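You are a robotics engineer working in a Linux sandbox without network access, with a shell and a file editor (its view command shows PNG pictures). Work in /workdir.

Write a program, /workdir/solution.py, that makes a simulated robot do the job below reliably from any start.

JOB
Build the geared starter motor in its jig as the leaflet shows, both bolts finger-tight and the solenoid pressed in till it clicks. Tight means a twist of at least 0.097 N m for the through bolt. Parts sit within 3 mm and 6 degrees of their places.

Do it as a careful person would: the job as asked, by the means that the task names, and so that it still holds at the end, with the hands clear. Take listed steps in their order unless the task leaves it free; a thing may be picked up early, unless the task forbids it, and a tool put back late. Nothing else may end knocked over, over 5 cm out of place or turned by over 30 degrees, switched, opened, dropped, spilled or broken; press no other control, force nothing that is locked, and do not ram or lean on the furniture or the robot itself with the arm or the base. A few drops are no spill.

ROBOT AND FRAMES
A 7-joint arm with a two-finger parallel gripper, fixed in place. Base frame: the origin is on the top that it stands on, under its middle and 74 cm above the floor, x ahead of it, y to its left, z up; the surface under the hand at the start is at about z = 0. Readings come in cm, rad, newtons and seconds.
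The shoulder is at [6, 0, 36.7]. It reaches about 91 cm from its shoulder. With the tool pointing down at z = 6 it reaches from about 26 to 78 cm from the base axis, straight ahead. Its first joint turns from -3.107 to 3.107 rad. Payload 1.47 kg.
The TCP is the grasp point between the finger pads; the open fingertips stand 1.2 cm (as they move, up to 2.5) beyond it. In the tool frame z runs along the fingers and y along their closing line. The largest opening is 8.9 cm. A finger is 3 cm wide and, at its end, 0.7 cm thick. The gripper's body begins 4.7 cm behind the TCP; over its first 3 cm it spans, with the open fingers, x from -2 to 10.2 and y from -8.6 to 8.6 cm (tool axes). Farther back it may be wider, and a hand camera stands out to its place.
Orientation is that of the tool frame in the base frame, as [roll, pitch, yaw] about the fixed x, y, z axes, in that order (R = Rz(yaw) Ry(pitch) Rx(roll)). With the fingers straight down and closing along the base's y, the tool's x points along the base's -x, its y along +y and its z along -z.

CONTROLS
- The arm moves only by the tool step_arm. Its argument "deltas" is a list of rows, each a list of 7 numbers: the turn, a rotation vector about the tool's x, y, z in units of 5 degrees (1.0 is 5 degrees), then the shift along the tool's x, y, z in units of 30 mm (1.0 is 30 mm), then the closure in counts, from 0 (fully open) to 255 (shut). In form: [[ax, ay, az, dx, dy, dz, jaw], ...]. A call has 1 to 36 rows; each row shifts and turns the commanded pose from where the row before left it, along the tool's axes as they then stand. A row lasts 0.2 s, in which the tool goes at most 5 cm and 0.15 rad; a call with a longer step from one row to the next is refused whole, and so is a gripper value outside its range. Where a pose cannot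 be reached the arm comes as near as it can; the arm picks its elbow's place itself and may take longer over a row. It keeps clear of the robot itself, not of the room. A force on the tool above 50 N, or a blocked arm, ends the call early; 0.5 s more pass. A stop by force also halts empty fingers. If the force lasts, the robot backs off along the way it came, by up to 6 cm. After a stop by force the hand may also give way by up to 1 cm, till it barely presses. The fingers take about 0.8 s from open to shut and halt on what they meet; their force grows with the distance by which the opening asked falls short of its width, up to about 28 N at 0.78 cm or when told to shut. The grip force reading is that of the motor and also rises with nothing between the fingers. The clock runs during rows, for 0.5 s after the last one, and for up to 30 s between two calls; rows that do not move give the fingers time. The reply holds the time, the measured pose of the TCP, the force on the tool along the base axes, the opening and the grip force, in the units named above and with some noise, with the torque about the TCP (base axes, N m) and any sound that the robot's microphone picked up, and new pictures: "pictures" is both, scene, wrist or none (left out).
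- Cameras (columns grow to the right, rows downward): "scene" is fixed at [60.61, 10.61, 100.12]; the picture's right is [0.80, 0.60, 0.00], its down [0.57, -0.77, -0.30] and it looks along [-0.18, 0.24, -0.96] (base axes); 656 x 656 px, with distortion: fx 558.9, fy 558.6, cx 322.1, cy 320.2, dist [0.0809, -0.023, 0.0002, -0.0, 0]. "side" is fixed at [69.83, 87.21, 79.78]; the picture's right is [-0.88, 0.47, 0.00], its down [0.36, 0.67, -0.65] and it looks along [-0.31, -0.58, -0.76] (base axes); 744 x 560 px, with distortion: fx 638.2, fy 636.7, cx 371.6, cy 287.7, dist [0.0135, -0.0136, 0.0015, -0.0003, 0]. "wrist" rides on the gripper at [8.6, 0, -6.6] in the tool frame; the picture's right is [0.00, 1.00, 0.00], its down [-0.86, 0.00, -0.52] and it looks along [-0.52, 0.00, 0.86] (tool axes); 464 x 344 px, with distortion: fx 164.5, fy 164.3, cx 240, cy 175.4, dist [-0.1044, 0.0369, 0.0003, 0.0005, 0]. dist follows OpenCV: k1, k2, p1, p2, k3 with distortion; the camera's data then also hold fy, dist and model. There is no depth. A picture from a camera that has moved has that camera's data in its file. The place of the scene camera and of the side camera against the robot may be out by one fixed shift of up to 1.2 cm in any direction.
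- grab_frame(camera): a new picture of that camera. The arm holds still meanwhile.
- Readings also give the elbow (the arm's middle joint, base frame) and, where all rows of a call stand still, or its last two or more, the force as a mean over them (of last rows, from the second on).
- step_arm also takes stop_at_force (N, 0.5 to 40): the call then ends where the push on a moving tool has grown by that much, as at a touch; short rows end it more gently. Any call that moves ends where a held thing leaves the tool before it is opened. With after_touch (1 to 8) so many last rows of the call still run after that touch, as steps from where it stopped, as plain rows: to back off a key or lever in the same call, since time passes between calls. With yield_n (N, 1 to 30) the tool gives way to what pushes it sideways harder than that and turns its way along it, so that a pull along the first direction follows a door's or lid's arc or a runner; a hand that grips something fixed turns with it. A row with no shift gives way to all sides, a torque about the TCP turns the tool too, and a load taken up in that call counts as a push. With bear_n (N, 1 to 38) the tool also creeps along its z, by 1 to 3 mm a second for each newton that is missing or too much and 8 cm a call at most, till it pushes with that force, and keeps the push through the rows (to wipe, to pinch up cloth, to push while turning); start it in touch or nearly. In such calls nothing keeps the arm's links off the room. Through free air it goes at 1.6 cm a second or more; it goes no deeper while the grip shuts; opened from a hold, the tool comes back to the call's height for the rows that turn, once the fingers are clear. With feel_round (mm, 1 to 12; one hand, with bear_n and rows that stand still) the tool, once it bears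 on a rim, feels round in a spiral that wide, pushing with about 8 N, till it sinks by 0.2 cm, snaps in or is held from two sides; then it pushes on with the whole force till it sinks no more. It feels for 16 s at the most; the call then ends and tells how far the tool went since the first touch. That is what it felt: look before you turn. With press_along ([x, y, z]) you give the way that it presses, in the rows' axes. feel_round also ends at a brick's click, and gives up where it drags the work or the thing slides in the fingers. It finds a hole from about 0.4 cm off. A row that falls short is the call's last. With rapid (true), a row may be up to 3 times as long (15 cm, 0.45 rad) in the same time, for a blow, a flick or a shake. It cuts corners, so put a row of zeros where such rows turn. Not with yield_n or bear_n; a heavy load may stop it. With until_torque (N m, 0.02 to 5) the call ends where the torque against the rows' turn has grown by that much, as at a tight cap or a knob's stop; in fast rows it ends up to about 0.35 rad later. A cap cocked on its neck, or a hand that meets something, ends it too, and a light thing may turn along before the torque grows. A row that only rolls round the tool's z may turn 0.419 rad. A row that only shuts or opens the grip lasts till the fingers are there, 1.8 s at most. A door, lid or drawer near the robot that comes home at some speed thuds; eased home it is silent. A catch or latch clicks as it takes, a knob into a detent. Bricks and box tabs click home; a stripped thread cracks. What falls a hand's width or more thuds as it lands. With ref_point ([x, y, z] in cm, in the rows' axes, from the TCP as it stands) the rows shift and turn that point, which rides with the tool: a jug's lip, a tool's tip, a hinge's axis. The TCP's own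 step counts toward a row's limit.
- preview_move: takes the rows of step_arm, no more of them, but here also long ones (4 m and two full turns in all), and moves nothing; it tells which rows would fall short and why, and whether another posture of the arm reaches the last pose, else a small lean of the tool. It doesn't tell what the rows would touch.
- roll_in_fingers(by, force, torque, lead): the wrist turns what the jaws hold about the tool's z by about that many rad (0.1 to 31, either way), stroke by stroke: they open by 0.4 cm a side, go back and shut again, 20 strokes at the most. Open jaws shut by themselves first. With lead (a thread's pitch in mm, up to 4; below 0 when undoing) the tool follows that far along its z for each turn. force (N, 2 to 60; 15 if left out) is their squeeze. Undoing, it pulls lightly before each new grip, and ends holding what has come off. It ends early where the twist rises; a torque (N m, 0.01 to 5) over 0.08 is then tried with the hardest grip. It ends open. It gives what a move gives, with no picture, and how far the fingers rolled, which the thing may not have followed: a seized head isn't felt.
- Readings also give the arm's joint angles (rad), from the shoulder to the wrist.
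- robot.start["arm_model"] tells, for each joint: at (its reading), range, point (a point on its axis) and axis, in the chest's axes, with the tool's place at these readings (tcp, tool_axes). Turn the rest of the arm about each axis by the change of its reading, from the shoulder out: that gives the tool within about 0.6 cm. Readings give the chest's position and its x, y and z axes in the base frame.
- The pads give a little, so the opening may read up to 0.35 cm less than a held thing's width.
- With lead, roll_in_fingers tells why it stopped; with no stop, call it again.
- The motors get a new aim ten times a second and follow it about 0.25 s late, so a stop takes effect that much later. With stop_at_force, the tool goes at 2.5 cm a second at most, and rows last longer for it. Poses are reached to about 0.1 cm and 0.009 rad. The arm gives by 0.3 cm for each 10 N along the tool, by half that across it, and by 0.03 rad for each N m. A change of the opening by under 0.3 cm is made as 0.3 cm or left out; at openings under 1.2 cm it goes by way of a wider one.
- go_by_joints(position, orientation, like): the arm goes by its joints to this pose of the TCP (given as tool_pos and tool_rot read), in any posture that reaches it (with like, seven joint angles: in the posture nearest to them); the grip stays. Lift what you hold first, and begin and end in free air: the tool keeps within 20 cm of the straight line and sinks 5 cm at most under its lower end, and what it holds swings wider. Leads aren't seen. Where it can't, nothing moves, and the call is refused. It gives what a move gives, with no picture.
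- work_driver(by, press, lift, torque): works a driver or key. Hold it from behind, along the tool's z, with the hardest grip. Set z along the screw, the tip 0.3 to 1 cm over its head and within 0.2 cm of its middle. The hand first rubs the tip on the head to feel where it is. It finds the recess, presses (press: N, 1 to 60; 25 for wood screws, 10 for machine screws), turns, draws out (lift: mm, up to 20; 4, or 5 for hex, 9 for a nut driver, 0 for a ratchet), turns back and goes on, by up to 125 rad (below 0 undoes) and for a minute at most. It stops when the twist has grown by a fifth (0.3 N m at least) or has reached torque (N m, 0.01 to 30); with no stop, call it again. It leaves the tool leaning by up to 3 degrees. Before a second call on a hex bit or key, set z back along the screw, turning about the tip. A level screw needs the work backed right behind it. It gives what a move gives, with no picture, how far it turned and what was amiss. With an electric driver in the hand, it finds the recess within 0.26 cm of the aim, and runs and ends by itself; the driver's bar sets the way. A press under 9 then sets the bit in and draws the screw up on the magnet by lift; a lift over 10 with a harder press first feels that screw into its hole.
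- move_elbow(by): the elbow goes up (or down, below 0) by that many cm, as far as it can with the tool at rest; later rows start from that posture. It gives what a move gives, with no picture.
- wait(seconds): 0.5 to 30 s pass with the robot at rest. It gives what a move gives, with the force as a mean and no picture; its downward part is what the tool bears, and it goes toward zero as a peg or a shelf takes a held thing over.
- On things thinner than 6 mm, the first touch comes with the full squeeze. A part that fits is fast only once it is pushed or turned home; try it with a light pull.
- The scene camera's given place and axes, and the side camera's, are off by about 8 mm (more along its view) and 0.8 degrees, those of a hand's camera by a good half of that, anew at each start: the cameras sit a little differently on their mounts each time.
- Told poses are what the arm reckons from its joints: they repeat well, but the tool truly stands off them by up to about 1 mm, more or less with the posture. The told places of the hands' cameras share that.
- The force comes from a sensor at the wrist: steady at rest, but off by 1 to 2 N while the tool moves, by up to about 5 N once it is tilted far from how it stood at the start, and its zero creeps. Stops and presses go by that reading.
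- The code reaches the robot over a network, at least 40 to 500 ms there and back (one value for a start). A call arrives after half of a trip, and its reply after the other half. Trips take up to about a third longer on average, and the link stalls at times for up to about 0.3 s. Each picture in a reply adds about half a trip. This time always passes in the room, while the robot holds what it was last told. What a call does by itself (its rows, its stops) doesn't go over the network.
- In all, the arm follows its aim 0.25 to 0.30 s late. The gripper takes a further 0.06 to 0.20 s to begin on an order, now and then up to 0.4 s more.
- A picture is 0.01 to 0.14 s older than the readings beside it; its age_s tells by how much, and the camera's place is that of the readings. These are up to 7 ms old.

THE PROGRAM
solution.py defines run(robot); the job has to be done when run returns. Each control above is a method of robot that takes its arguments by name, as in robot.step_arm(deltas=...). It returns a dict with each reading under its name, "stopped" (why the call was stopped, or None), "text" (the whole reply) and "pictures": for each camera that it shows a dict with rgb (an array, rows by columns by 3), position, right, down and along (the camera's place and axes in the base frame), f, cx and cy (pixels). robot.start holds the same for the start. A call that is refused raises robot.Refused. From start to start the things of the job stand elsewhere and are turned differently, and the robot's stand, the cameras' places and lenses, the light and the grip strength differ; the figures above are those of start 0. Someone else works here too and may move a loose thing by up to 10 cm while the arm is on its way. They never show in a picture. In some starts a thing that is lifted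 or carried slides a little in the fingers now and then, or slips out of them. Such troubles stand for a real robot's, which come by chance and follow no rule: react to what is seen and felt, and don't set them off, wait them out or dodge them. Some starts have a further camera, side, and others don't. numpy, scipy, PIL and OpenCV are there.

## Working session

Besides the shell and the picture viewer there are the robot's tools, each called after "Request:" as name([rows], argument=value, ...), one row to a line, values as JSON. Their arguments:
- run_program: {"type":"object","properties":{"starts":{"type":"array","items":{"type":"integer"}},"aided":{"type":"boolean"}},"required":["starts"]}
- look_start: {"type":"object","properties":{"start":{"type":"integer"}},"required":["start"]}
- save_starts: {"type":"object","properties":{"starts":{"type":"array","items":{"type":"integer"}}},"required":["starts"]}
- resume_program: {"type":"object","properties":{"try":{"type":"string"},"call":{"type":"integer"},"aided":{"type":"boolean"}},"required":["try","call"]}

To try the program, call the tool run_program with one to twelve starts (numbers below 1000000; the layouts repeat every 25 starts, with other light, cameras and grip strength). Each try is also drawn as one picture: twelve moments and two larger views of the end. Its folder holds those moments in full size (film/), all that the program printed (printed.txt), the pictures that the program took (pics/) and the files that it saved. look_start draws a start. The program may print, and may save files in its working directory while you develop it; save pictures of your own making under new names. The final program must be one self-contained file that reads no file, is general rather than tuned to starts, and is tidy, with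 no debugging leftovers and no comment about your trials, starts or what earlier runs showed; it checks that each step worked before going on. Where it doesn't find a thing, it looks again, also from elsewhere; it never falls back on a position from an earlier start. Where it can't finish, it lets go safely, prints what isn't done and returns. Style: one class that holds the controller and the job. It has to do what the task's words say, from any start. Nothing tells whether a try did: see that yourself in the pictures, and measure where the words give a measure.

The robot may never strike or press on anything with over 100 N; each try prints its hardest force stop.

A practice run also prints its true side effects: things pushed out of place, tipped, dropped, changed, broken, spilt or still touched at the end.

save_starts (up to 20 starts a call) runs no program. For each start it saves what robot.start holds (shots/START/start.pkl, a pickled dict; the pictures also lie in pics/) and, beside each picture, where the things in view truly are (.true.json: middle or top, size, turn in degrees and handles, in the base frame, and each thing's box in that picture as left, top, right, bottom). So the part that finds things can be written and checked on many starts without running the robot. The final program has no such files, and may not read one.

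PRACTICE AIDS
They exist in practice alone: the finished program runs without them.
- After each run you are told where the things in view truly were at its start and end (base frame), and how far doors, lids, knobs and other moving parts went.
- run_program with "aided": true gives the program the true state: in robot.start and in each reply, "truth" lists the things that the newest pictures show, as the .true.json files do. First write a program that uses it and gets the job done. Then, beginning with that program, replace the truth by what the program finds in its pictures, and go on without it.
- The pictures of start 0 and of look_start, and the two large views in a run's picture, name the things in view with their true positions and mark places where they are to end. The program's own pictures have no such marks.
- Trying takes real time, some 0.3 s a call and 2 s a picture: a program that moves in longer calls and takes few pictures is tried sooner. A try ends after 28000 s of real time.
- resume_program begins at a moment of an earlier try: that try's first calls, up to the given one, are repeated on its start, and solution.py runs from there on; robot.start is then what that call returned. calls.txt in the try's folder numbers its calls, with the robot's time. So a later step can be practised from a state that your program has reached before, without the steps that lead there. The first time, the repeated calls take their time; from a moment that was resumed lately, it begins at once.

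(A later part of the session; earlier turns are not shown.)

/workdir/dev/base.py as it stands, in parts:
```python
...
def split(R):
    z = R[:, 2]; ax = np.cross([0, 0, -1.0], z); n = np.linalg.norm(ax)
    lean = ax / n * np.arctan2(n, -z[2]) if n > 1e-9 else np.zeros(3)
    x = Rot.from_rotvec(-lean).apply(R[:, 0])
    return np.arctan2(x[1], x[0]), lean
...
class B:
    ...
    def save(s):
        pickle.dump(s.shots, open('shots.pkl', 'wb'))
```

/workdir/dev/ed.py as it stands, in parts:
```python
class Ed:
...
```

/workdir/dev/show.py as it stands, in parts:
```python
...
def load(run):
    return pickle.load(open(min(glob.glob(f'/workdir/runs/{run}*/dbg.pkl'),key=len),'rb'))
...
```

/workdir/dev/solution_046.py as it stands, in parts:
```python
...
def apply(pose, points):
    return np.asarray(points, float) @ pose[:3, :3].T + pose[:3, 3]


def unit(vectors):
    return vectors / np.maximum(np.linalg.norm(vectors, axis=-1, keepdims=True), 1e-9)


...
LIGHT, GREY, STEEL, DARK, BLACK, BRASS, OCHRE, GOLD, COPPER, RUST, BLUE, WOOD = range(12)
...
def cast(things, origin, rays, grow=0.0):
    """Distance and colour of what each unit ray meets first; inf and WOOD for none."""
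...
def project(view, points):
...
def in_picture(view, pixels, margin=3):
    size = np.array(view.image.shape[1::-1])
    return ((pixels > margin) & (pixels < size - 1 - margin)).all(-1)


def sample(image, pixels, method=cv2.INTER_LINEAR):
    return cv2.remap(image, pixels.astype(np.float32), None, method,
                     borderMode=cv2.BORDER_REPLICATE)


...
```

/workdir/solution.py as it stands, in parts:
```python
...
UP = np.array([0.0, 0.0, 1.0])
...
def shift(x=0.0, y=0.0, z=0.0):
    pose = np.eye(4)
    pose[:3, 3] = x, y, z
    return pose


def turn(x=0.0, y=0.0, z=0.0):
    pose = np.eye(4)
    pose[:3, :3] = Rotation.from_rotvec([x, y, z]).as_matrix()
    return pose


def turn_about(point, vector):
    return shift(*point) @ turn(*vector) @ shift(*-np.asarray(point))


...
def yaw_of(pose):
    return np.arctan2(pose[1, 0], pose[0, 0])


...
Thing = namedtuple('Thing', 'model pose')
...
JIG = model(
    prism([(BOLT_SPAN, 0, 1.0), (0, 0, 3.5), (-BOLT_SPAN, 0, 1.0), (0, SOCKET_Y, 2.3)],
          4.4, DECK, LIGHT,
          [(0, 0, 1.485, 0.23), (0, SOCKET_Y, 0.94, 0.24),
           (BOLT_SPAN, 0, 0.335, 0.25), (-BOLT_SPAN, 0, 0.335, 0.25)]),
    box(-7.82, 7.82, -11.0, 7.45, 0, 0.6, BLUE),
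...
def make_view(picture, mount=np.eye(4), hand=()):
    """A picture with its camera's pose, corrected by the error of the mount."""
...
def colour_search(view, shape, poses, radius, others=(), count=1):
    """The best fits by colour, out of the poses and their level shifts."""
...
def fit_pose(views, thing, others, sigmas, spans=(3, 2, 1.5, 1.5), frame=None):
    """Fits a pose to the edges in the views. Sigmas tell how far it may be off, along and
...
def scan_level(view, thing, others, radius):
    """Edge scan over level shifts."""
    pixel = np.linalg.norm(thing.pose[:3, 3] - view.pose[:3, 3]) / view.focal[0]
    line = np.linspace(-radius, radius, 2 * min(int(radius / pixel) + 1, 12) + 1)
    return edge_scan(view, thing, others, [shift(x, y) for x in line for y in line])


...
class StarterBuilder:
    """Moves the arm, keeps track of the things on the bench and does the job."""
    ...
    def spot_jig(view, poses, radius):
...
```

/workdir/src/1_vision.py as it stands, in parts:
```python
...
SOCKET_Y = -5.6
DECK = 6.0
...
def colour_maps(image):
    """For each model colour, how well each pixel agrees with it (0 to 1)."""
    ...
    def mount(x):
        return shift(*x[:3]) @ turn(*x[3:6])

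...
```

```bash
cd /workdir; ls runs/046_start97 runs/046_start97/pics | head -40; cut -c1-220 runs/046_start97/calls.txt | head -40
```

```text
runs/046_start97:
calls.txt
film
film.png
pics
printed.txt
solution.py

runs/046_start97/pics:
000_scene.json
000_scene.png
000_side.json
000_side.png
000_wrist.json
000_wrist.png
002_scene.json
002_scene.png
1 0.8 s step_arm
2 0.9 s grab_frame
3 4.1 s step_arm
4 5.1 s step_arm
5 7.0 s step_arm
6 8.1 s step_arm
7 10.0 s step_arm
8 11.0 s step_arm
9 12.0 s step_arm
10 13.1 s step_arm
11 14.0 s move_elbow
12 15.0 s step_arm
13 16.1 s step_arm
14 17.0 s move_elbow
15 18.0 s step_arm
16 19.1 s step_arm
17 20.1 s step_arm
18 21.0 s move_elbow
19 22.1 s step_arm
20 23.1 s step_arm
21 24.1 s move_elbow
22 25.1 s step_arm
23 26.5 s step_arm
24 27.3 s step_arm
25 28.2 s step_arm
```

View /workdir/runs/046_start97/film.png

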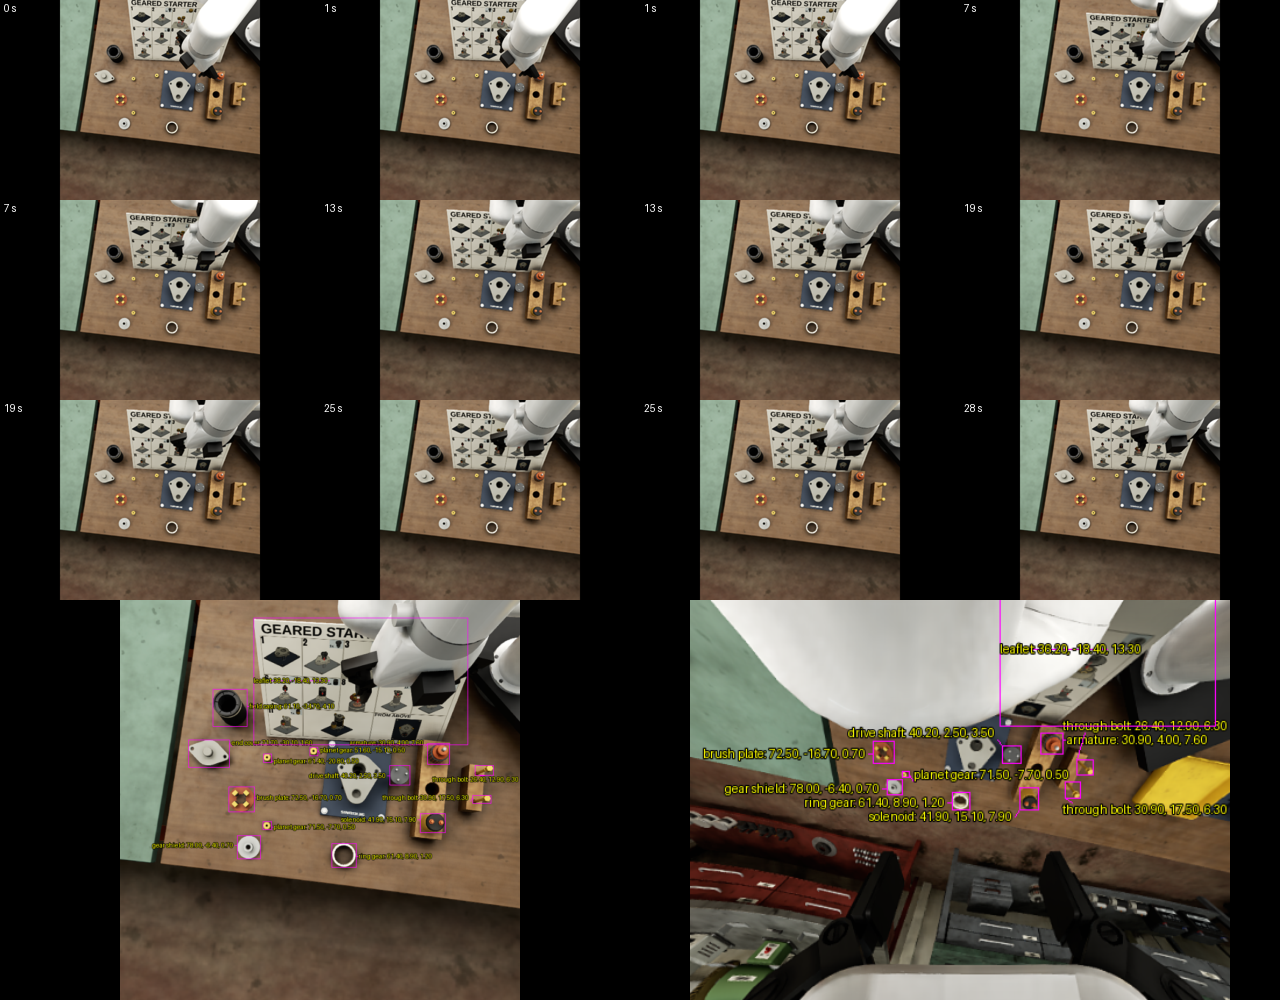

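```bash
cd /workdir && cat mk.sh; cat dev/harness.py; cat dev/sum.sh; ls runs/046_start97/film; cat runs/046_start97/pics/000_wrist.json | cut -c1-400; ls runs | grep -E "start(22|47|72)$"
```

```text
#!/bin/bash
cd /workdir; cat src/1_vision.py src/2_job.py > solution.py
if [ "$1" = dev ]; then cat dev/harness.py >> solution.py; [ -n "$2" ] && cat "$2" >> solution.py; fi
python3 -c "import ast;ast.parse(open('/workdir/solution.py').read())"


# ================================================================== DEV HARNESS
import pickle, traceback, functools, os, time
np.set_printoptions(precision=3, suppress=True, linewidth=220)
_SKIP = ('t', 'tool_pos', 'tool_rot', 'wrist_force', 'torque', 'grip_width', 'gripper_force', 'joint angles', 'elbow', 'chest position', 'chest axes', 'taken', 'mean force')
_G = dict(n=0, truth=None, b=None, views=[], pic=0)
def _p6(T):
    l = swing(UP, T[:3, 2]); return np.r_[T[:3, 3], np.degrees(l[:2]), np.degrees(yaw_of(turn(*-l) @ T))].round(2)
class _Log:
    def __init__(s, r): s.r = r; s.start = r.start; s.Refused = r.Refused
    def __getattr__(s, name):
        f = getattr(s.r, name)
        def g(**k):
            try: o = f(**k)
            except s.Refused as e:
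                print('   REFUSED', name, e); _G['n'] += 1; raise
            _G['n'] += 1
            if o.get('pictures'): _G['pic'] = _G['n']
            if o.get('truth') and o.get('pictures'): _G['truth'] = o['truth']
            a = {x: (len(y) if x == 'deltas' else np.round(y, 2).tolist() if isinstance(y, (list, float)) else y) for x, y in k.items() if x not in ('like', 'position', 'orientation')}
            ex = [l for l in o['text'].split('\n') if l.split(':')[0] not in _SKIP and not l.startswith('joints allow')]
            if 'tool_pos' in o:
                print(f"  #{_G['n']} t{o['t']} {name[:4]}", *[f'{x[:4]}={y}' for x, y in a.items()], 'p', o['tool_pos'], 'F', o['wrist_force'], 'Tz', o['torque'][2], 'w', o['grip_width'], o['gripper_force'], 'e', round(o['elbow'][2]), *[o['joint angles']] * ('short by' in o['text']), *[x.split(': the force on the tool changed by')[0] for x in ex])
            else: print(f"  #{_G['n']}", name, a, *ex)
            return o
        return g
def _wrapf(name, after):
    f = globals()[name]
    @functools.wraps(f)
    def g(*a, **k):
        r = f(*a, **k); after(r, *a, **k); return r
    globals()[name] = g
def _wrapm(name, after=None, before=None):
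    f = getattr(StarterBuilder, name, None)
    if f is None: return
    def g(s, *a, **k):
        if before: before(s, *a, **k)
        try: r = f(s, *a, **k)
        except Trouble as e:
            if not getattr(e, 'told', 0): print('!! TROUBLE in', name, _G['n'], ':', e); e.told = 1
            raise
        if after: after(s, r, *a, **k)
        return r
    setattr(StarterBuilder, name, g)
def _mname(m):
    return next((p.name.rstrip(' 123') for p in PARTS.values() if p.model is m), 'jig' if m is JIG else 'through bolt' if m is BOLT_HEAD else '?')
def _fit_after(r, views, thing, others, sigmas, *a, **k):
    if views[0].focal[0] > 300 or _G.get('quiet'): return
    n = _mname(thing.model); tr = ''
    c = apply(r.pose, (0, 0, thing.model.points[:, 2].max() / 2))
    T = [t for t in (_G['truth'] or []) if t['name'] == n]
    if T:
        t = min(T, key=lambda t: np.linalg.norm(c - t['centre'])); tr = f"truth {t['centre']} foot {t['foot_top_z'][0]} yaw {t['yaw']} tilt {t['tilt']}"
    print(f"    fit {n} {r.score:.2f}", _p6(r.pose), 'd', (r.pose[:3, 3] - thing.pose[:3, 3]).round(2), tr)
    _G['views'].append((_G['pic'], n, r.pose, r.score))
_wrapf('fit_pose', _fit_after)
_wrapf('calibrate', lambda r, *a: print('CAL mount', r[0][:3, 3], Rotation.from_matrix(r[0][:3, :3]).as_rotvec(), 'jig', _p6(r[1]), 'err', round(r[2], 3)))
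_PICS = {}
def _state(s):
    d = {k: (v.copy() if isinstance(v, (dict, set, list)) else v) for k, v in s.__dict__.items() if k not in ('robot', 'reply', 'fixed', 'held', 'loose', 'hints', 'hold', 'first_pictures')}
    d['hold'] = s.hold and tuple(s.hold); d['hints'] = [(_mname(x.model), x.pose) for x in s.hints]
    d['loose'] = [(_mname(x.model), *x[1:]) for x in s.loose]
    d['fixed'] = [t.pose for t in s.fixed]; d['held'] = s.held and s.held.name
    return d
def _keep(s, v, *a, **k):
    _PICS[_G['n']] = dict(pose=v.pose, focal=v.focal, centre=v.centre, dist=v.dist, png=cv2.imencode('.png', v.image.astype(np.uint8))[1], wrist=bool(v.hand), state=_state(s), truth=_G['truth'])
_wrapm('look', _keep); _wrapm('overview', _keep)
_STATES = {}
def _mark(tag):
    def f(s, part=None, *a, **k):
        print(f"== {tag} {part.name if part else ''} after call {_G['n']}"); _STATES[_G['n']] = _state(s)
    return f
for _n in ('pick', 'place', 'recover', 'screw', 'press_home', 'set_down', 'put_back', 'search'): _wrapm(_n, before=_mark(_n))
_wrapm('see_held', lambda s, r, *a, **k: print('    in hand', _p6(turn(x=np.pi) @ s.in_hand)))
_wrapm('plan_grasp', lambda s, r, p, seen: print('    grasp' if r[0].usual and r[1] else '!! GRASP', _G['n'], 'u' * r[0].usual, 'lean', round(np.degrees(np.arccos(-(seen.pose @ r[0].tool)[2, 2].clip(-1, 1))) * np.sign((seen.pose @ r[0].tool)[2, 0])), 'w', r[0].width, 'in', r[1], round(_p6(turn(x=np.pi) @ inverse(r[0].tool))[4])))
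def _loose(s, r, *a, **k):
    now = [(_mname(x.model), *_p6(x.pose).round(1).tolist(), round(x.score, 2)) for x in s.loose]; old = _G.get('loose', []); _G['loose'] = now
    df = lambda A, B: [a for a in A if not any(a[0] == b[0] and abs(a[1] - b[1]) + abs(a[2] - b[2]) < 3 for b in B)]
    if df(now, old) or df(old, now): print('LOOSE +', df(now, old), '-', df(old, now))
def _loose0(s, *a, **k): _G['loose'] = [(_mname(x.model), *_p6(x.pose).round(1).tolist(), round(x.score, 2)) for x in s.loose]
def _quiet(name):
    f = getattr(StarterBuilder, name)
    def g(s, *a, **k):
        q = _G.get('quiet', 0); _G['quiet'] = 1
        if not q: _loose0(s)
        try: return f(s, *a, **k)
        finally:
            _G['quiet'] = q
            if not q and name != 'inspect': _loose(s, None)
    setattr(StarterBuilder, name, g)
_quiet('inspect'); _quiet('survey'); _quiet('review'); _quiet('calibrate_hand_camera')
def _inspected(s, r, part, point):
    T = [t for t in _G['truth'] or [] if part.name.startswith(t['name'])]
    t = min(T, key=lambda t: np.linalg.norm(point - t['centre'])) if T else None
    x = s.loose[-1] if r and part.name not in s.built else None
    if x: _G['views'].append((_G['pic'], _mname(x.model), x.pose, 1))
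    print('!! INSPECT', _G['n'], *(('at', apply(inverse(s.jig), middle_of(x)).round(1), 'tilt', round(np.degrees(tilt_of(x.pose))), 'err', t and (middle_of(x) - t['centre']).round(1), t and t['tilt']) if x else (r, apply(inverse(s.jig), point).round(), t and (apply(inverse(s.jig), t['centre']).round(1), t['tilt']))))
_wrapm('inspect', _inspected)
def _true_in_hand(s, *a, **k):
    if not s.held: return
    c = middle_of(Thing(s.held.model, s.tool @ s.in_hand)); T = [t for t in _G['truth'] or [] if s.held.name.startswith(t['name'])]
    if T:
        t = min(T, key=lambda t: np.linalg.norm(c - t['centre'])); d = (t['centre'] - c) @ s.tool[:3, :3]
        e = round(np.degrees(tilt_of(s.tool @ s.in_hand)))
        if np.linalg.norm(d) > .22 or min(abs(t['tilt'] - e), abs(180 - t['tilt'] - e)) > 1: print('!! SLID', s.held.name, 'call', _G['n'], d.round(2), 'tilt', t['tilt'], e)
_wrapm('see_held', before=_true_in_hand)
_wrapm('lower', lambda s, r, e, h, *a, **k: print('    GAP', round((s.tool @ s.in_hand)[2, 3] - h[2, 3], 2), 'off', ((s.tool @ s.in_hand)[:2, 3] - h[:2, 3]).round(2)))
_wrapm('see_built', lambda s, r, v, p, *a, **k: print('    SEEN', p.name, _p6(r.pose), round(r.score, 2)))
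_wrapm('shank_in_view', lambda s, r, *a: print('    shank' if r > .9 else '!! SHANK', _G['n'], round(r, 2)))
_wrapm('see_carrier', lambda s, r, *a, **k: print('    carrier', round(np.degrees(yaw_of(r)), 1), [t['yaw'] for t in _G['truth'] or [] if t['name'] == 'drive shaft']))
def _restore(b, d):
    d = dict(d); b.held = PARTS.get(d.pop('held')); b.loose = [Sighting(next(p.model for p in PARTS.values() if p.name.startswith(x[0])), *x[1:]) for x in d.pop('loose')]; [d.pop(k, 0) for k in ('tool', 'opening', 'aim', 'free_moves')]
    h = d.pop('hold', None); b.hold = h and Grip(*h); b.hints = [Thing(next(p.model for p in PARTS.values() if p.name.startswith(x[0])), x[1]) for x in d.pop('hints', [])]; b.first_pictures = {'scene': None}
    b.fixed = [Thing(m, p) for m, p in zip((STAND, RACKS, LEAFLET), d.pop('fixed'))]; b.__dict__.update(d)
def _main(b): b.work()
def run(robot):
    b = StarterBuilder(_Log(robot)); _G['b'] = b; t0 = time.process_time()
    try: _main(b)
    except Exception: print('!! CRASH', *[l for l in traceback.format_exc().split('\n') if '^^' not in l and '~~' not in l][-8:], sep='\n')
    finally:
        pickle.dump(dict(pics=_PICS, fits=_G['views'], states=_STATES), open('dbg.pkl', 'wb'))
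    print('END cpu', round(time.process_time() - t0)); print(' ' * 3000)
#!/bin/bash
# sum.sh 015 016 ... : short digest of runs
for r in "$@"; do for d in /workdir/runs/${r}*; do echo "### $(basename $d) $(grep -oE '#[0-9]+ t[0-9]+' $d/printed.txt | tail -1)"
grep -E "^!!|^Stopped|^The |^== (set_down|put_back)|short by|REFUSED|heard: [^st]|left the|Error|passed its limit|^  File.*in [a-z]" $d/printed.txt | sed 's/  */ /g; s/ step delt=[0-9]*//; s/ F \[[^]]*\] Tz [^ ]*//; s/; the commanded pose.*//; s/!! TROUBLE in/!!/; s/ after call//; s/the held thing left the tool/LEFT/; s/^!! //; s/\[ /[/g; s/ \]/]/g' | grep -v "the arm was stopped on its way" | awk '{k=($1=="GRASP")?"G":$0} k!=p{print} {p=k}' | cut -c1-${W:-150} | head -${N:-40}
echo "probes $(awk '/^== place/{n=0} /stop=8/{n++} /GAP/{printf "%d%s ",n,($2>.2||$2<-.2)?"("$2")":""}' $d/printed.txt)"
done; done
00_0s.png
01_1s.png
02_1s.png
03_7s.png
04_7s.png
05_13s.png
06_13s.png
07_19s.png
08_19s.png
09_25s.png
10_25s.png
11_28s.png
{"position": [35.2, -5.23, 41.59], "right": [0.0012, 1.0, -0.0016], "down": [0.8552, -0.0001, 0.5182], "along": [0.5182, -0.0019, -0.8552], "f": 164.5, "cx": 240.0, "cy": 175.4, "fy": 164.3, "dist": [-0.1044, 0.0369, 0.0003, 0.0005, 0], "model": "radial", "age_s": 0.075}
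022_start22
025_start47
030_start72
```

Request:
save_starts(starts=[87,90,91,97])

```text
shots/87: start.pkl, pics/000_scene.true.json, pics/000_wrist.true.json, pics/000_side.true.json
shots/90: start.pkl, pics/000_scene.true.json, pics/000_wrist.true.json, pics/000_side.true.json
shots/91: start.pkl, pics/000_scene.true.json, pics/000_wrist.true.json, pics/000_side.true.json
shots/97: start.pkl, pics/000_scene.true.json, pics/000_wrist.true.json, pics/000_side.true.json
```

```bash
cd /workdir && python - <<'E'
import pickle,glob,numpy as np
for s in sorted(int(x.split('/')[1]) for x in glob.glob('shots/*/start.pkl')):
    d=pickle.load(open(f'shots/{s}/start.pkl','rb'))
    print(s,d['tool_pos'],d['tool_rot'],d['joint angles'])
E
for s in 87 90 91; do ls runs/046_start$s/pics | grep png | tr '\n' ' '; echo; done
```

```text
0 [6.69, 45.91, 29.66] [3.142, 0.0, -3.142] [1.433, -0.002, 0.122, 2.133, 0.0, 1.011, -1.587]
1 [47.22, 21.41, 33.15] [3.142, 0.002, -3.141] [0.375, -0.019, 0.103, 2.049, 0.002, 1.11, -2.663]
2 [30.31, 39.06, 36.77] [3.141, 0.0, 3.141] [0.904, -0.056, 0.108, 1.986, 0.007, 1.211, -2.133]
3 [44.01, -20.3, 36.08] [3.141, 0.0, 3.141] [-0.96, -0.166, 0.44, 2.105, 0.077, 1.189, 2.588]
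4 [39.95, -24.92, 33.75] [3.142, 0.0, -3.142] [-0.534, -0.168, -0.093, 2.19, -0.017, 1.119, 2.524]
5 [9.15, 43.7, 27.16] [3.141, 0.0, 3.141] [1.396, -0.037, 0.103, 2.251, 0.005, 0.929, -1.646]
6 [37.33, -3.33, 36.95] [3.141, 0.0, -3.142] [-1.281, -0.951, 0.82, 2.379, 0.637, 1.536, 2.391]
7 [40.17, 9.92, 33.82] [-3.138, 0.0, 3.141] [1.283, -0.625, -0.838, 2.37, -0.478, 1.258, -2.435]
8 [38.81, 18.26, 32.06] [3.141, 0.0, 3.142] [1.011, -0.346, -0.463, 2.37, -0.171, 1.089, -2.491]
9 [38.54, 28.68, 27.66] [3.141, 0.0, 3.142] [0.621, -0.059, 0.101, 2.258, 0.007, 0.941, -2.426]
10 [43.8, -16.75, 34.92] [-3.141, 0.0, 3.141] [-1.049, -0.243, 0.581, 2.189, 0.145, 1.162, 2.602]
11 [47.0, -25.46, 27.5] [-3.14, 0.001, 3.14] [-0.826, 0.101, 0.278, 2.08, -0.033, 0.962, 2.613]
12 [14.48, -42.75, 26.75] [3.141, 0.0, 3.141] [-1.389, -0.04, 0.014, 2.267, 0.0, 0.915, 1.766]
13 [44.41, 13.24, 30.01] [3.141, 0.003, -3.139] [1.639, -0.531, -1.173, 2.288, -0.543, 1.136, -2.374]
14 [44.76, 18.03, 30.96] [-3.141, 0.002, 3.142] [0.803, -0.127, -0.356, 2.225, -0.052, 1.037, -2.665]
15 [42.39, 15.34, 36.12] [3.141, 0.0, -3.14] [1.381, -0.435, -0.846, 2.21, -0.339, 1.248, -2.45]
16 [44.44, 16.05, 32.99] [-3.141, 0.0, -3.14] [1.745, -0.543, -1.169, 2.194, -0.529, 1.229, -2.314]
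17 [24.02, -35.1, 36.7] [3.141, 0.0, 3.142] [-1.206, -0.276, 0.099, 2.208, 0.028, 1.208, 2.021]
18 [45.57, 8.31, 27.71] [-3.14, 0.0, 3.14] [1.592, -0.588, -1.258, 2.323, -0.632, 1.112, -2.435]
19 [39.99, 23.24, 35.68] [3.141, 0.0, 3.141] [0.817, -0.215, -0.201, 2.178, -0.045, 1.176, -2.503]
20 [43.65, 17.96, 36.25] [-3.141, 0.0, 3.141] [1.208, -0.26, -0.693, 2.143, -0.178, 1.206, -2.546]
21 [8.15, 43.64, 32.62] [3.14, 0.002, -3.14] [1.415, -0.106, 0.103, 2.161, 0.01, 1.084, -1.63]
22 [45.69, -7.47, 29.24] [-3.141, 0.0, 3.142] [1.395, 0.976, -1.894, 2.258, 0.918, 1.417, 2.231]
23 [35.27, -20.24, 28.87] [3.141, 0.0, 3.141] [-0.89, -0.353, 0.269, 2.496, 0.11, 0.99, 2.445]
24 [45.48, 8.39, 31.3] [3.142, -0.002, -3.141] [0.469, -0.208, -0.246, 2.297, -0.059, 1.049, -2.885]
87 [43.16, -16.55, 36.19] [3.142, 0.0, -3.14] [-0.944, -0.262, 0.476, 2.18, 0.127, 1.197, 2.613]
90 [44.44, 13.0, 29.45] [-3.141, 0.0, 3.141] [1.667, -0.559, -1.203, 2.293, -0.576, 1.14, -2.353]
91 [9.03, 36.22, 35.94] [-3.14, 0.0, -3.14] [1.363, -0.38, 0.108, 2.321, 0.044, 1.201, -1.693]
97 [43.85, -5.15, 34.94] [-3.14, 0.0, 3.14] [1.274, -0.866, -1.066, 2.234, -0.737, 1.463, -2.632]
000_scene.png 000_side.png 000_wrist.png 002_scene.png 007_scene.png 008_side.png 009_scene.png 012_wrist.png 014_wrist.png 017_wrist.png 019_wrist.png 022_wrist.png 024_wrist.png 027_wrist.png 030_wrist.png 034_wrist.png 036_wrist.png 040_wrist.png 047_wrist.png 050_wrist.png 054_wrist.png 056_wrist.png 060_wrist.png 066_wrist.png 069_wrist.png 073_wrist.png 075_wrist.png 079_wrist.png 085_wrist.png 088_wrist.png 093_wrist.png 095_wrist.png 098_wrist.png 105_scene.png 106_side.png 109_wrist.png 112_wrist.png 114_wrist.png 118_wrist.png 120_wrist.png 123_wrist.png 126_wrist.png 129_wrist.png 131_wrist.png 135_wrist.png 137_wrist.png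 139_wrist.png 143_wrist.png 145_wrist.png 147_wrist.png 151_wrist.png 153_wrist.png 155_wrist.png 159_wrist.png 161_wrist.png 163_wrist.png 
000_scene.png 000_side.png 000_wrist.png 002_scene.png 010_scene.png 011_side.png 012_scene.png 015_wrist.png 017_wrist.png 020_wrist.png 023_wrist.png 026_wrist.png 029_wrist.png 031_wrist.png 040_scene.png 041_side.png 042_scene.png 045_wrist.png 047_wrist.png 050_wrist.png 053_wrist.png 056_wrist.png 059_wrist.png 061_wrist.png 069_scene.png 070_side.png 071_scene.png 074_wrist.png 076_wrist.png 079_wrist.png 081_wrist.png 084_wrist.png 086_wrist.png 089_wrist.png 096_scene.png 097_side.png 098_scene.png 101_wrist.png 103_wrist.png 105_wrist.png 108_wrist.png 110_wrist.png 112_wrist.png 115_wrist.png 122_scene.png 123_side.png 124_scene.png 126_wrist.png 129_wrist.png 131_wrist.png 133_wrist.png 136_wrist.png 138_wrist.png 140_wrist.png 
000_scene.png 000_side.png 000_wrist.png 002_scene.png 008_scene.png 009_side.png 010_scene.png 013_wrist.png 015_wrist.png 018_wrist.png 020_wrist.png 023_wrist.png 027_wrist.png 029_wrist.png 032_wrist.png 036_wrist.png 039_wrist.png 047_wrist.png 050_wrist.png 053_wrist.png 057_scene.png 058_side.png 062_wrist.png 065_wrist.png 067_wrist.png 071_wrist.png 073_wrist.png 076_wrist.png 080_scene.png 081_side.png 083_wrist.png 086_wrist.png 088_wrist.png 092_wrist.png 094_wrist.png 098_wrist.png 102_scene.png 103_side.png 106_wrist.png 109_wrist.png 111_wrist.png 115_wrist.png 117_wrist.png 121_wrist.png 125_scene.png 126_side.png 129_wrist.png 131_wrist.png 134_wrist.png 
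```

View /workdir/runs/046_start90/film.png

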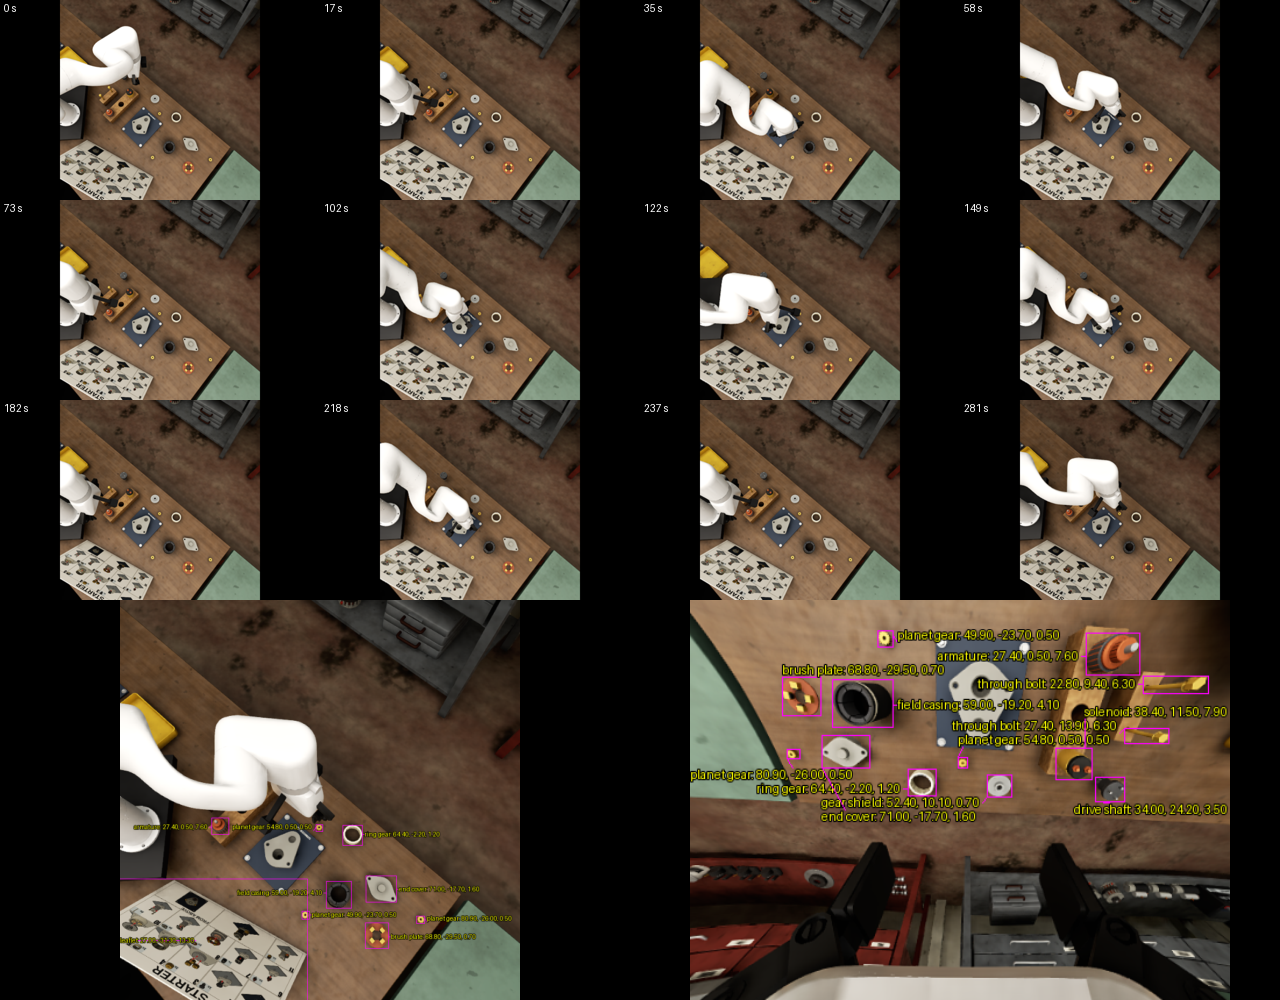

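```bash
cd /workdir && cat > dev/t_jig90.py <<'E'
import sys,json,glob,numpy as np,cv2
sys.path.insert(0,'/workdir')
from solution import *
from PIL import Image
np.set_printoptions(precision=2,suppress=True,linewidth=200)
def load(p):
    d=json.load(open(p[:-4]+'.json')); d['rgb']=np.array(Image.open(p).convert('RGB')); return d
R=sys.argv[1]
v=make_view(load(f'runs/{R}/pics/002_scene.png'))
poses = [shift(30, 0) @ turn(z=a) @ shift(0, 1.8) for a in np.arange(36) * np.pi / 18]
jig=StarterBuilder.spot_jig(v,poses,65); print('scene',jig[:3,3],np.degrees(yaw_of(jig))); jig[2,3]=0
e4e = turn_about(JIG.prisms[1].centre, np.pi * UP)
ims=[]
for p in sorted(glob.glob(f'runs/{R}/pics/0[0-3]*_wrist.png'))[1:8]:
    view=make_view(load(p)); ims.append(view.image.astype(np.uint8))
    for rough in colour_search(view, JIG, [jig], 5, count=2):
        out=[]
        for pose in (rough.pose, rough.pose @ e4e):
            pose = scan_level(view, Thing(JIG, pose), [], 1.0)
            fit = fit_pose([view], Thing(JIG, pose), [], [2, 2, 2, 0, 0, 0.2], (6, 4, 3, 2, 1.5, 1.5))
            out.append((round(fit.score,2),fit.pose[:3,3].round(1).tolist(),round(np.degrees(yaw_of(fit.pose)))))
        print(p[-13:],round(rough.score,2),rough.pose[:2,3],out)
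Image.fromarray(np.vstack([np.hstack(ims[:2]),np.hstack(ims[2:4])])).save('dev/a.png')
E
python dev/t_jig90.py 046_start90 | cut -c1-170
```

```text
scene [45.27 -8.08  0.78] 134.24709594924641
015_wrist.png 0.37 [42.69 -7.71] [(0.94, [42.9, -7.7, 0.2], 135), (0.55, [45.4, -5.2, 0.2], -45)]
015_wrist.png 0.18 [45.64 -5.13] [(0.19, [46.4, -4.3, 0.2], 134), (0.26, [47.2, -3.5, 0.2], -45)]
017_wrist.png 0.27 [43.06 -7.71] [(0.92, [42.9, -7.8, 0.2], 135), (0.48, [45.5, -5.3, 0.2], -45)]
017_wrist.png 0.13 [ 40.48 -10.66] [(0.21, [40.6, -10.0, 0.2], 135), (0.31, [42.9, -7.8, 0.2], -45)]
020_wrist.png 0.38 [43.06 -7.34] [(0.96, [43.2, -7.5, 0.2], 135), (0.54, [45.7, -5.0, 0.2], -45)]
020_wrist.png 0.16 [46.38 -5.5 ] [(0.19, [45.5, -5.2, 0.2], 135), (0.17, [48.1, -2.6, 0.2], -45)]
023_wrist.png 0.39 [43.06 -7.71] [(0.95, [43.4, -7.6, 0.2], 135), (0.56, [45.9, -5.1, 0.3], -45)]
023_wrist.png 0.18 [46.01 -5.13] [(0.22, [46.9, -4.2, 0.3], 135), (0.22, [47.4, -3.7, 0.3], -45)]
026_wrist.png 0.4 [43.43 -7.71] [(0.86, [43.4, -7.8, 0.2], 135), (0.54, [45.9, -5.3, 0.2], -45)]
026_wrist.png 0.17 [ 40.84 -10.66] [(0.17, [39.9, -11.3, 0.1], 135), (0.32, [43.4, -7.8, 0.2], -45)]
029_wrist.png 0.39 [43.06 -8.08] [(0.91, [43.2, -8.1, 0.2], 135), (0.54, [45.8, -5.6, 0.2], -45)]
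029_wrist.png 0.14 [ 40.48 -11.03] [(0.2, [39.8, -11.5, 0.3], 135), (0.3, [43.2, -8.1, 0.2], -45)]
031_wrist.png 0.39 [43.06 -8.08] [(0.93, [43.2, -8.1, 0.2], 135), (0.57, [45.8, -5.6, 0.2], -45)]
031_wrist.png 0.21 [46.01 -5.5 ] [(0.25, [45.4, -5.9, 0.3], 135), (0.24, [47.7, -3.7, 0.3], -45)]
```

View /workdir/dev/a.png

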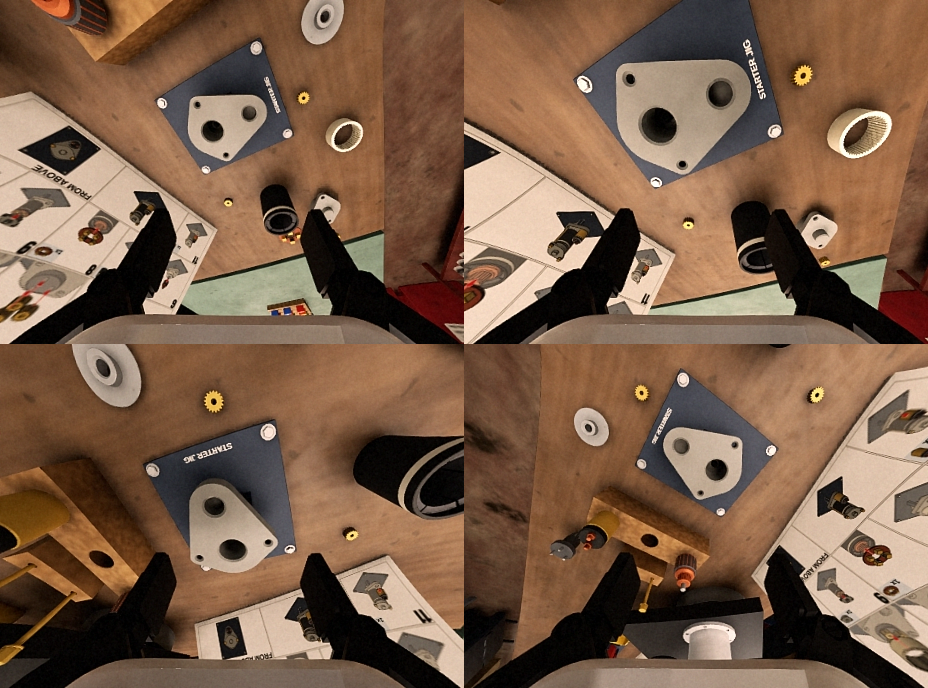

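```bash
cd /workdir
nproc; cat > dev/t_cast.py <<'E'
import sys,json,glob,os,pickle,numpy as np,cv2
sys.path.insert(0,'/workdir/dev')
from solution_046 import *
from PIL import Image
from multiprocessing import Pool
def load(p):
    d=json.load(open(p[:-4]+'.json')); d['rgb']=np.array(Image.open(p).convert('RGB')); return d
grid=np.array([(x,y,0) for x in np.arange(-7,7.1,.5) for y in np.arange(-10,7,.5)])
def colours(view,pose):
    out=[]
    for z,c in ((6.0,LIGHT),(0.6,BLUE)):
        P=apply(pose,grid+z*UP); eye=view.pose[:3,3]
        d,col=cast([Thing(JIG,pose)],eye,unit(P-eye),-0.0)
        ok=(np.abs(d-np.linalg.norm(P-eye,axis=1))<0.05)&(col==c)&in_picture(view,project(view,P))
        out.append(np.median(sample(view.image,project(view,P[ok])[None])[0],0))
    return out
def one(R):
    try:
        sc=sorted(glob.glob(f'{R}/pics/*_scene.png'))[2]
        v=make_view(load(sc))
        poses = [shift(30, 0) @ turn(z=a) @ shift(0, 1.8) for a in np.arange(8) * np.pi / 4]
        jig=StarterBuilder.spot_jig(v,poses,65)
        r={'scene':colours(v,jig),'sscore':colour_search(v,JIG,[jig],3)[0].score}; jig[2,3]=0
        w=make_view(load(sorted(glob.glob(f'{R}/pics/*_wrist.png'))[4]))
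        rough=colour_search(w,JIG,[jig],5)[0]
        fit=fit_pose([w], Thing(JIG, scan_level(w,Thing(JIG,rough.pose),[],1.0)), [], [2, 2, 2, 0, 0, 0.2], (6, 4, 3, 2, 1.5, 1.5))
        r['wrist']=colours(w,fit.pose); r['wscore']=rough.score; r['fit']=fit.score; r['jig']=jig
        return R,r
    except Exception as e: return R,repr(e)
runs={}
for R in sorted(glob.glob('runs/0[1-4]*')):
    if int(R[5:8])>=19 and os.path.exists(R+'/pics/002_scene.png'): runs[int(R.split('start')[1])]=R
with Pool(os.cpu_count()) as p: res=p.map(one,[runs[k] for k in sorted(runs)])
pickle.dump(res,open('dev/cast.pkl','wb'))
def ab(c): return np.log((c[0]+10)/(c[1]+10)),np.log((c[2]+10)/(c[1]+10))
for cam in ('wrist','scene'):
    rows=[(ab(r[cam][0])[0]-ab(r[cam][0])[1],-sum(ab(r[cam][0])),r[cam][0][1],ab(r[cam][1])[0]-ab(r[cam][1])[1],r[cam[0]+'score'],int(R.split('start')[1])) for R,r in res if isinstance(r,dict)]
    rows=np.array(sorted(rows)); np.set_printoptions(precision=2,suppress=True)
    print(cam,len(rows),'warmth yellow green platewarmth score start'); print(rows[:3]); print(rows[-6:]); print('mean',rows.mean(0)[:5],'sd',rows.std(0)[:5],'min',rows.min(0)[:5],'max',rows.max(0)[:5])
print([(R,r) for R,r in res if not isinstance(r,dict)])
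E
OMP_NUM_THREADS=1 timeout 560 python dev/t_cast.py | cut -c1-200
```

```text
2
wrist 96 warmth yellow green platewarmth score start
[[ -0.12   0.05 203.09  -0.5    0.79  47.  ]
 [ -0.1    0.02 183.06  -0.52   0.85  59.  ]
 [ -0.08   0.05 183.16  -0.46   0.86  96.  ]]
[[  0.13   0.04 199.56  -0.22   0.81  21.  ]
 [  0.16   0.1  155.92  -0.18   0.72   5.  ]
 [  0.17   0.07 166.08  -0.16   0.76  12.  ]
 [  0.18   0.03 175.09  -0.13   0.68  52.  ]
 [  0.18   0.06 205.28  -0.1    0.56   0.  ]
 [  0.24   0.01 173.88  -0.07   0.39  90.  ]]
mean [  0.04   0.04 179.89  -0.31   0.81] sd [ 0.06  0.03 15.54  0.09  0.06] min [ -0.12  -0.01 148.17  -0.52   0.39] max [  0.24   0.12 216.89  -0.07   0.87]
scene 96 warmth yellow green platewarmth score start
[[ -0.09  -0.01 198.19  -0.5    0.86  93.  ]
 [ -0.07   0.03 189.02  -0.45   0.86  70.  ]
 [ -0.06   0.01 185.55  -0.47   0.9   60.  ]]
[[  0.11   0.1  177.    -0.23   0.87  18.  ]
 [  0.12   0.02 176.12  -0.19   0.83  54.  ]
 [  0.13  -0.01 192.33  -0.2    0.85  58.  ]
 [  0.14   0.05 186.01  -0.14   0.78  52.  ]
 [  0.14   0.06 192.16  -0.19   0.83  90.  ]
 [  0.18   0.02 177.62  -0.19   0.84  79.  ]]
mean [  0.04   0.03 192.26  -0.3    0.88] sd [ 0.05  0.03 16.24  0.07  0.03] min [ -0.09  -0.03 147.19  -0.5    0.78] max [  0.18   0.1  244.07  -0.14   0.92]
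[('runs/046_start97', "IndexError('list index out of range')")]
```

```bash
cd /workdir && python - <<'E'
from PIL import Image
import numpy as np
L=lambda r,n:np.array(Image.open(f'runs/046_start{r}/pics/{n:03d}_wrist.png').convert('RGB'))
Image.fromarray(np.vstack([np.hstack([L(87,n) for n in (98,109,112)]),np.hstack([L(87,114),L(91,62),L(91,65)]),np.hstack([L(91,n) for n in (71,73,76)])])).save('dev/a.png')
E
sed -n 78,92p runs/046_start87/calls.txt | tr '\n' ';'; echo;  sed -n 26,42p runs/046_start91/calls.txt | tr '\n' ';'
```

```text
78 168.7 s step_arm;79 170.1 s step_arm;80 171.9 s step_arm;81 175.5 s step_arm;82 176.4 s move_elbow;83 176.5 s grab_frame;84 177.7 s grab_frame;85 181.2 s step_arm;86 183.8 s step_arm;87 184.6 s step_arm;88 189.1 s step_arm;89 189.9 s step_arm;90 194.5 s step_arm;91 195.3 s step_arm;92 199.9 s step_arm;
26 50.6 s step_arm;27 54.7 s step_arm;28 57.3 s step_arm;29 58.1 s step_arm;30 60.1 s step_arm;31 60.9 s step_arm;32 62.6 s step_arm;33 65.6 s step_arm;34 67.0 s step_arm;35 68.6 s step_arm;36 73.6 s step_arm;37 74.4 s step_arm;38 78.9 s step_arm;39 79.7 s step_arm;40 84.2 s step_arm;41 85.0 s step_arm;42 105.1 s step_arm;
```

View /workdir/dev/a.png

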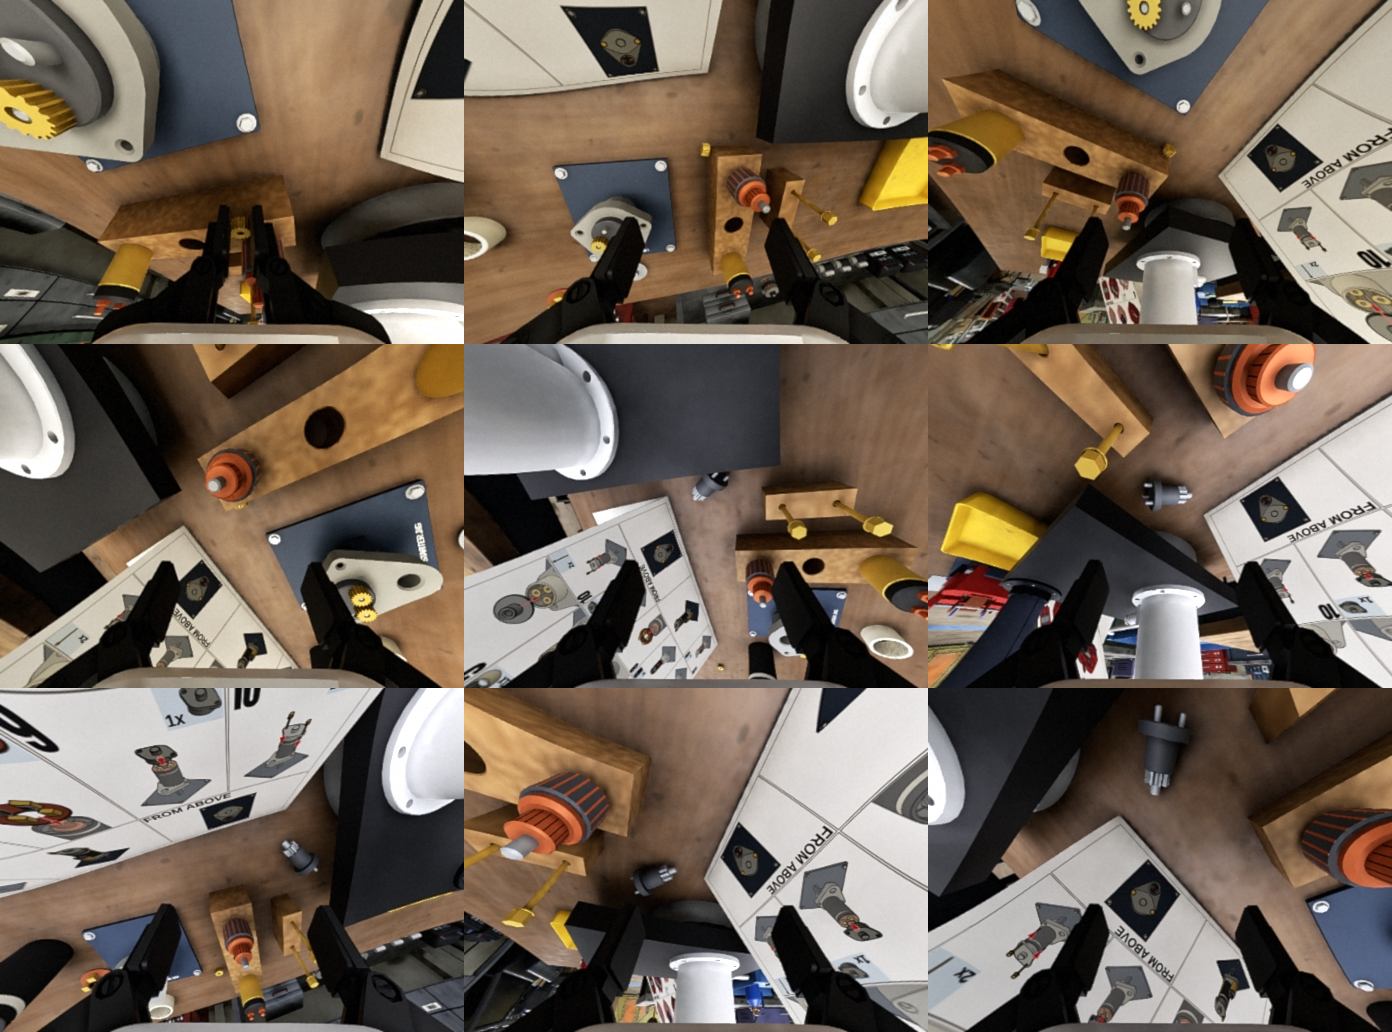

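```bash
cd /workdir && cat dev/ed.py && cp -r src src_046 && python - <<'E'
import sys; sys.path.insert(0,'dev')
from ed import Ed
Ed('src/1_vision.py').r('''def make_view(picture, mount=np.eye(4), hand=()):
    """A picture with its camera's pose, corrected by the error of the mount."""''','''def make_view(picture, gains=1.0, mount=np.eye(4), hand=()):
    """A picture with its camera's pose, corrected for the colour cast and the error of the mount."""''').r("image, colour_maps(image), list(hand))","image, colour_maps(image * gains), list(hand))").r('''def colour_scores(view''','''def white_balance(view, jig):
    """Gains for red, green and blue that give the jig's bare deck its own grey."""
    spots = apply(jig, [(x, SOCKET_Y / 2, DECK) for x in np.linspace(-2, 2, 17)])
    colour = np.median(sample(view.image, project(view, spots)[None])[0], axis=0) + 1
    return DECK_TINT * colour[1] / colour


def colour_scores(view''').r('''DECK = 6.0
''','''DECK = 6.0
DECK_TINT = np.array([1.0, 1.0, 0.96])
''').w()
E
grep -n "make_view\|first_pictures" src/*.py dev/*.py | grep -v "^dev/solution\|^dev/2_job" | cut -c1-140; python - <<'E'
import pickle,numpy as np
d=pickle.load(open('/workdir/shots/97/start.pkl','rb')); print(d['arm_model'])
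E
```

```text
class Ed:
    def __init__(s,f): s.f='/workdir/'+f; s.s=open(s.f).read()
    def r(s,a,b,n=1):
        assert s.s.count(a)==n or (n==0 and a in s.s),(s.s.count(a),a); s.s=s.s.replace(a,b); return s
    def cut(s,a,b,new):
        assert s.s.count(a)==1,(s.s.count(a),a); i=s.s.index(a); j=s.s.index(b,i+len(a)); s.s=s.s[:i]+new+s.s[j:]; return s
    def w(s): open(s.f,'w').write(s.s)
src/1_vision.py:335:def make_view(picture, gains=1.0, mount=np.eye(4), hand=()):
src/2_job.py:255:        self.first_pictures = {}
src/2_job.py:402:        return make_view(picture, self.mount, [fingers])
src/2_job.py:421:        return make_view(self.robot.grab_frame(camera=camera)['pictures'][camera])
src/2_job.py:456:        self.first_pictures = {camera: self.overview(camera).image
src/2_job.py:658:            for camera, earlier in self.first_pictures.items():
dev/harness.py:61:    d = {k: (v.copy() if isinstance(v, (dict, set, list)) else v) for k, v in s.__dict__.items() if k not in ('robot', 're
dev/harness.py:114:    h = d.pop('hold', None); b.hold = h and Grip(*h); b.hints = [Thing(next(p.model for p in PARTS.values() if p.name.sta
dev/t_cast.py:20:        v=make_view(load(sc))
dev/t_cast.py:24:        w=make_view(load(sorted(glob.glob(f'{R}/pics/*_wrist.png'))[4]))
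dev/t_hand.py:9:    v=make_view(d['pictures'][cam]);P=apply(tool,[[0,0,0],[0,0,-14]])
dev/t_jig.py:4:    v=make_view(pickle.load(open(f'/workdir/shots/{i}/start.pkl','rb'))['pictures']['scene']);T=truth(i)
dev/t_jig90.py:9:v=make_view(load(f'runs/{R}/pics/002_scene.png'))
dev/t_jig90.py:15:    view=make_view(load(p)); ims.append(view.image.astype(np.uint8))
dev/t_scene.py:21:    v=make_view(pickle.load(open(f'/workdir/shots/{i}/start.pkl','rb'))['pictures']['scene']);T=truth(i)
{'at': [1.27496, -0.86551, -1.06605, 2.23332, -0.73601, 1.46224, -2.63283], 'range': [[-3.05433, 3.05433], [-2.02458, 2.05949], [-3.05433, 3.05433], [-0.05236, 3.15905], [-3.05433, 3.05433], [-1.65806, 3.10669], [-3.05433, 3.05433]], 'point': [[6.0, 0.0, 0.0], [6.0, 0.0, 0.0], [-0.5, -21.34, 19.0], [4.37, -21.11, 20.93], [37.2, -8.8, 22.93], [37.2, -8.8, 22.93], [43.84, -5.11, 13.23]], 'axis': [[0.0, 0.0, 1.0], [-0.9565, 0.2916, 0.0], [-0.222, -0.7283, 0.6482], [-0.2971, 0.6838, 0.6665], [0.8688, 0.4831, -0.1084], [-0.4861, 0.8739, -0.0012], [0.0005, -0.0011, -1.0]], 'slides': [False, False, False, False, False, False, False], 'tcp': [43.85, -5.13, -1.75], 'tool_axes': [[-1.0, 0.0011, -0.0005], [0.0011, 1.0, -0.0011], [0.0005, -0.0011, -1.0]]}
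```

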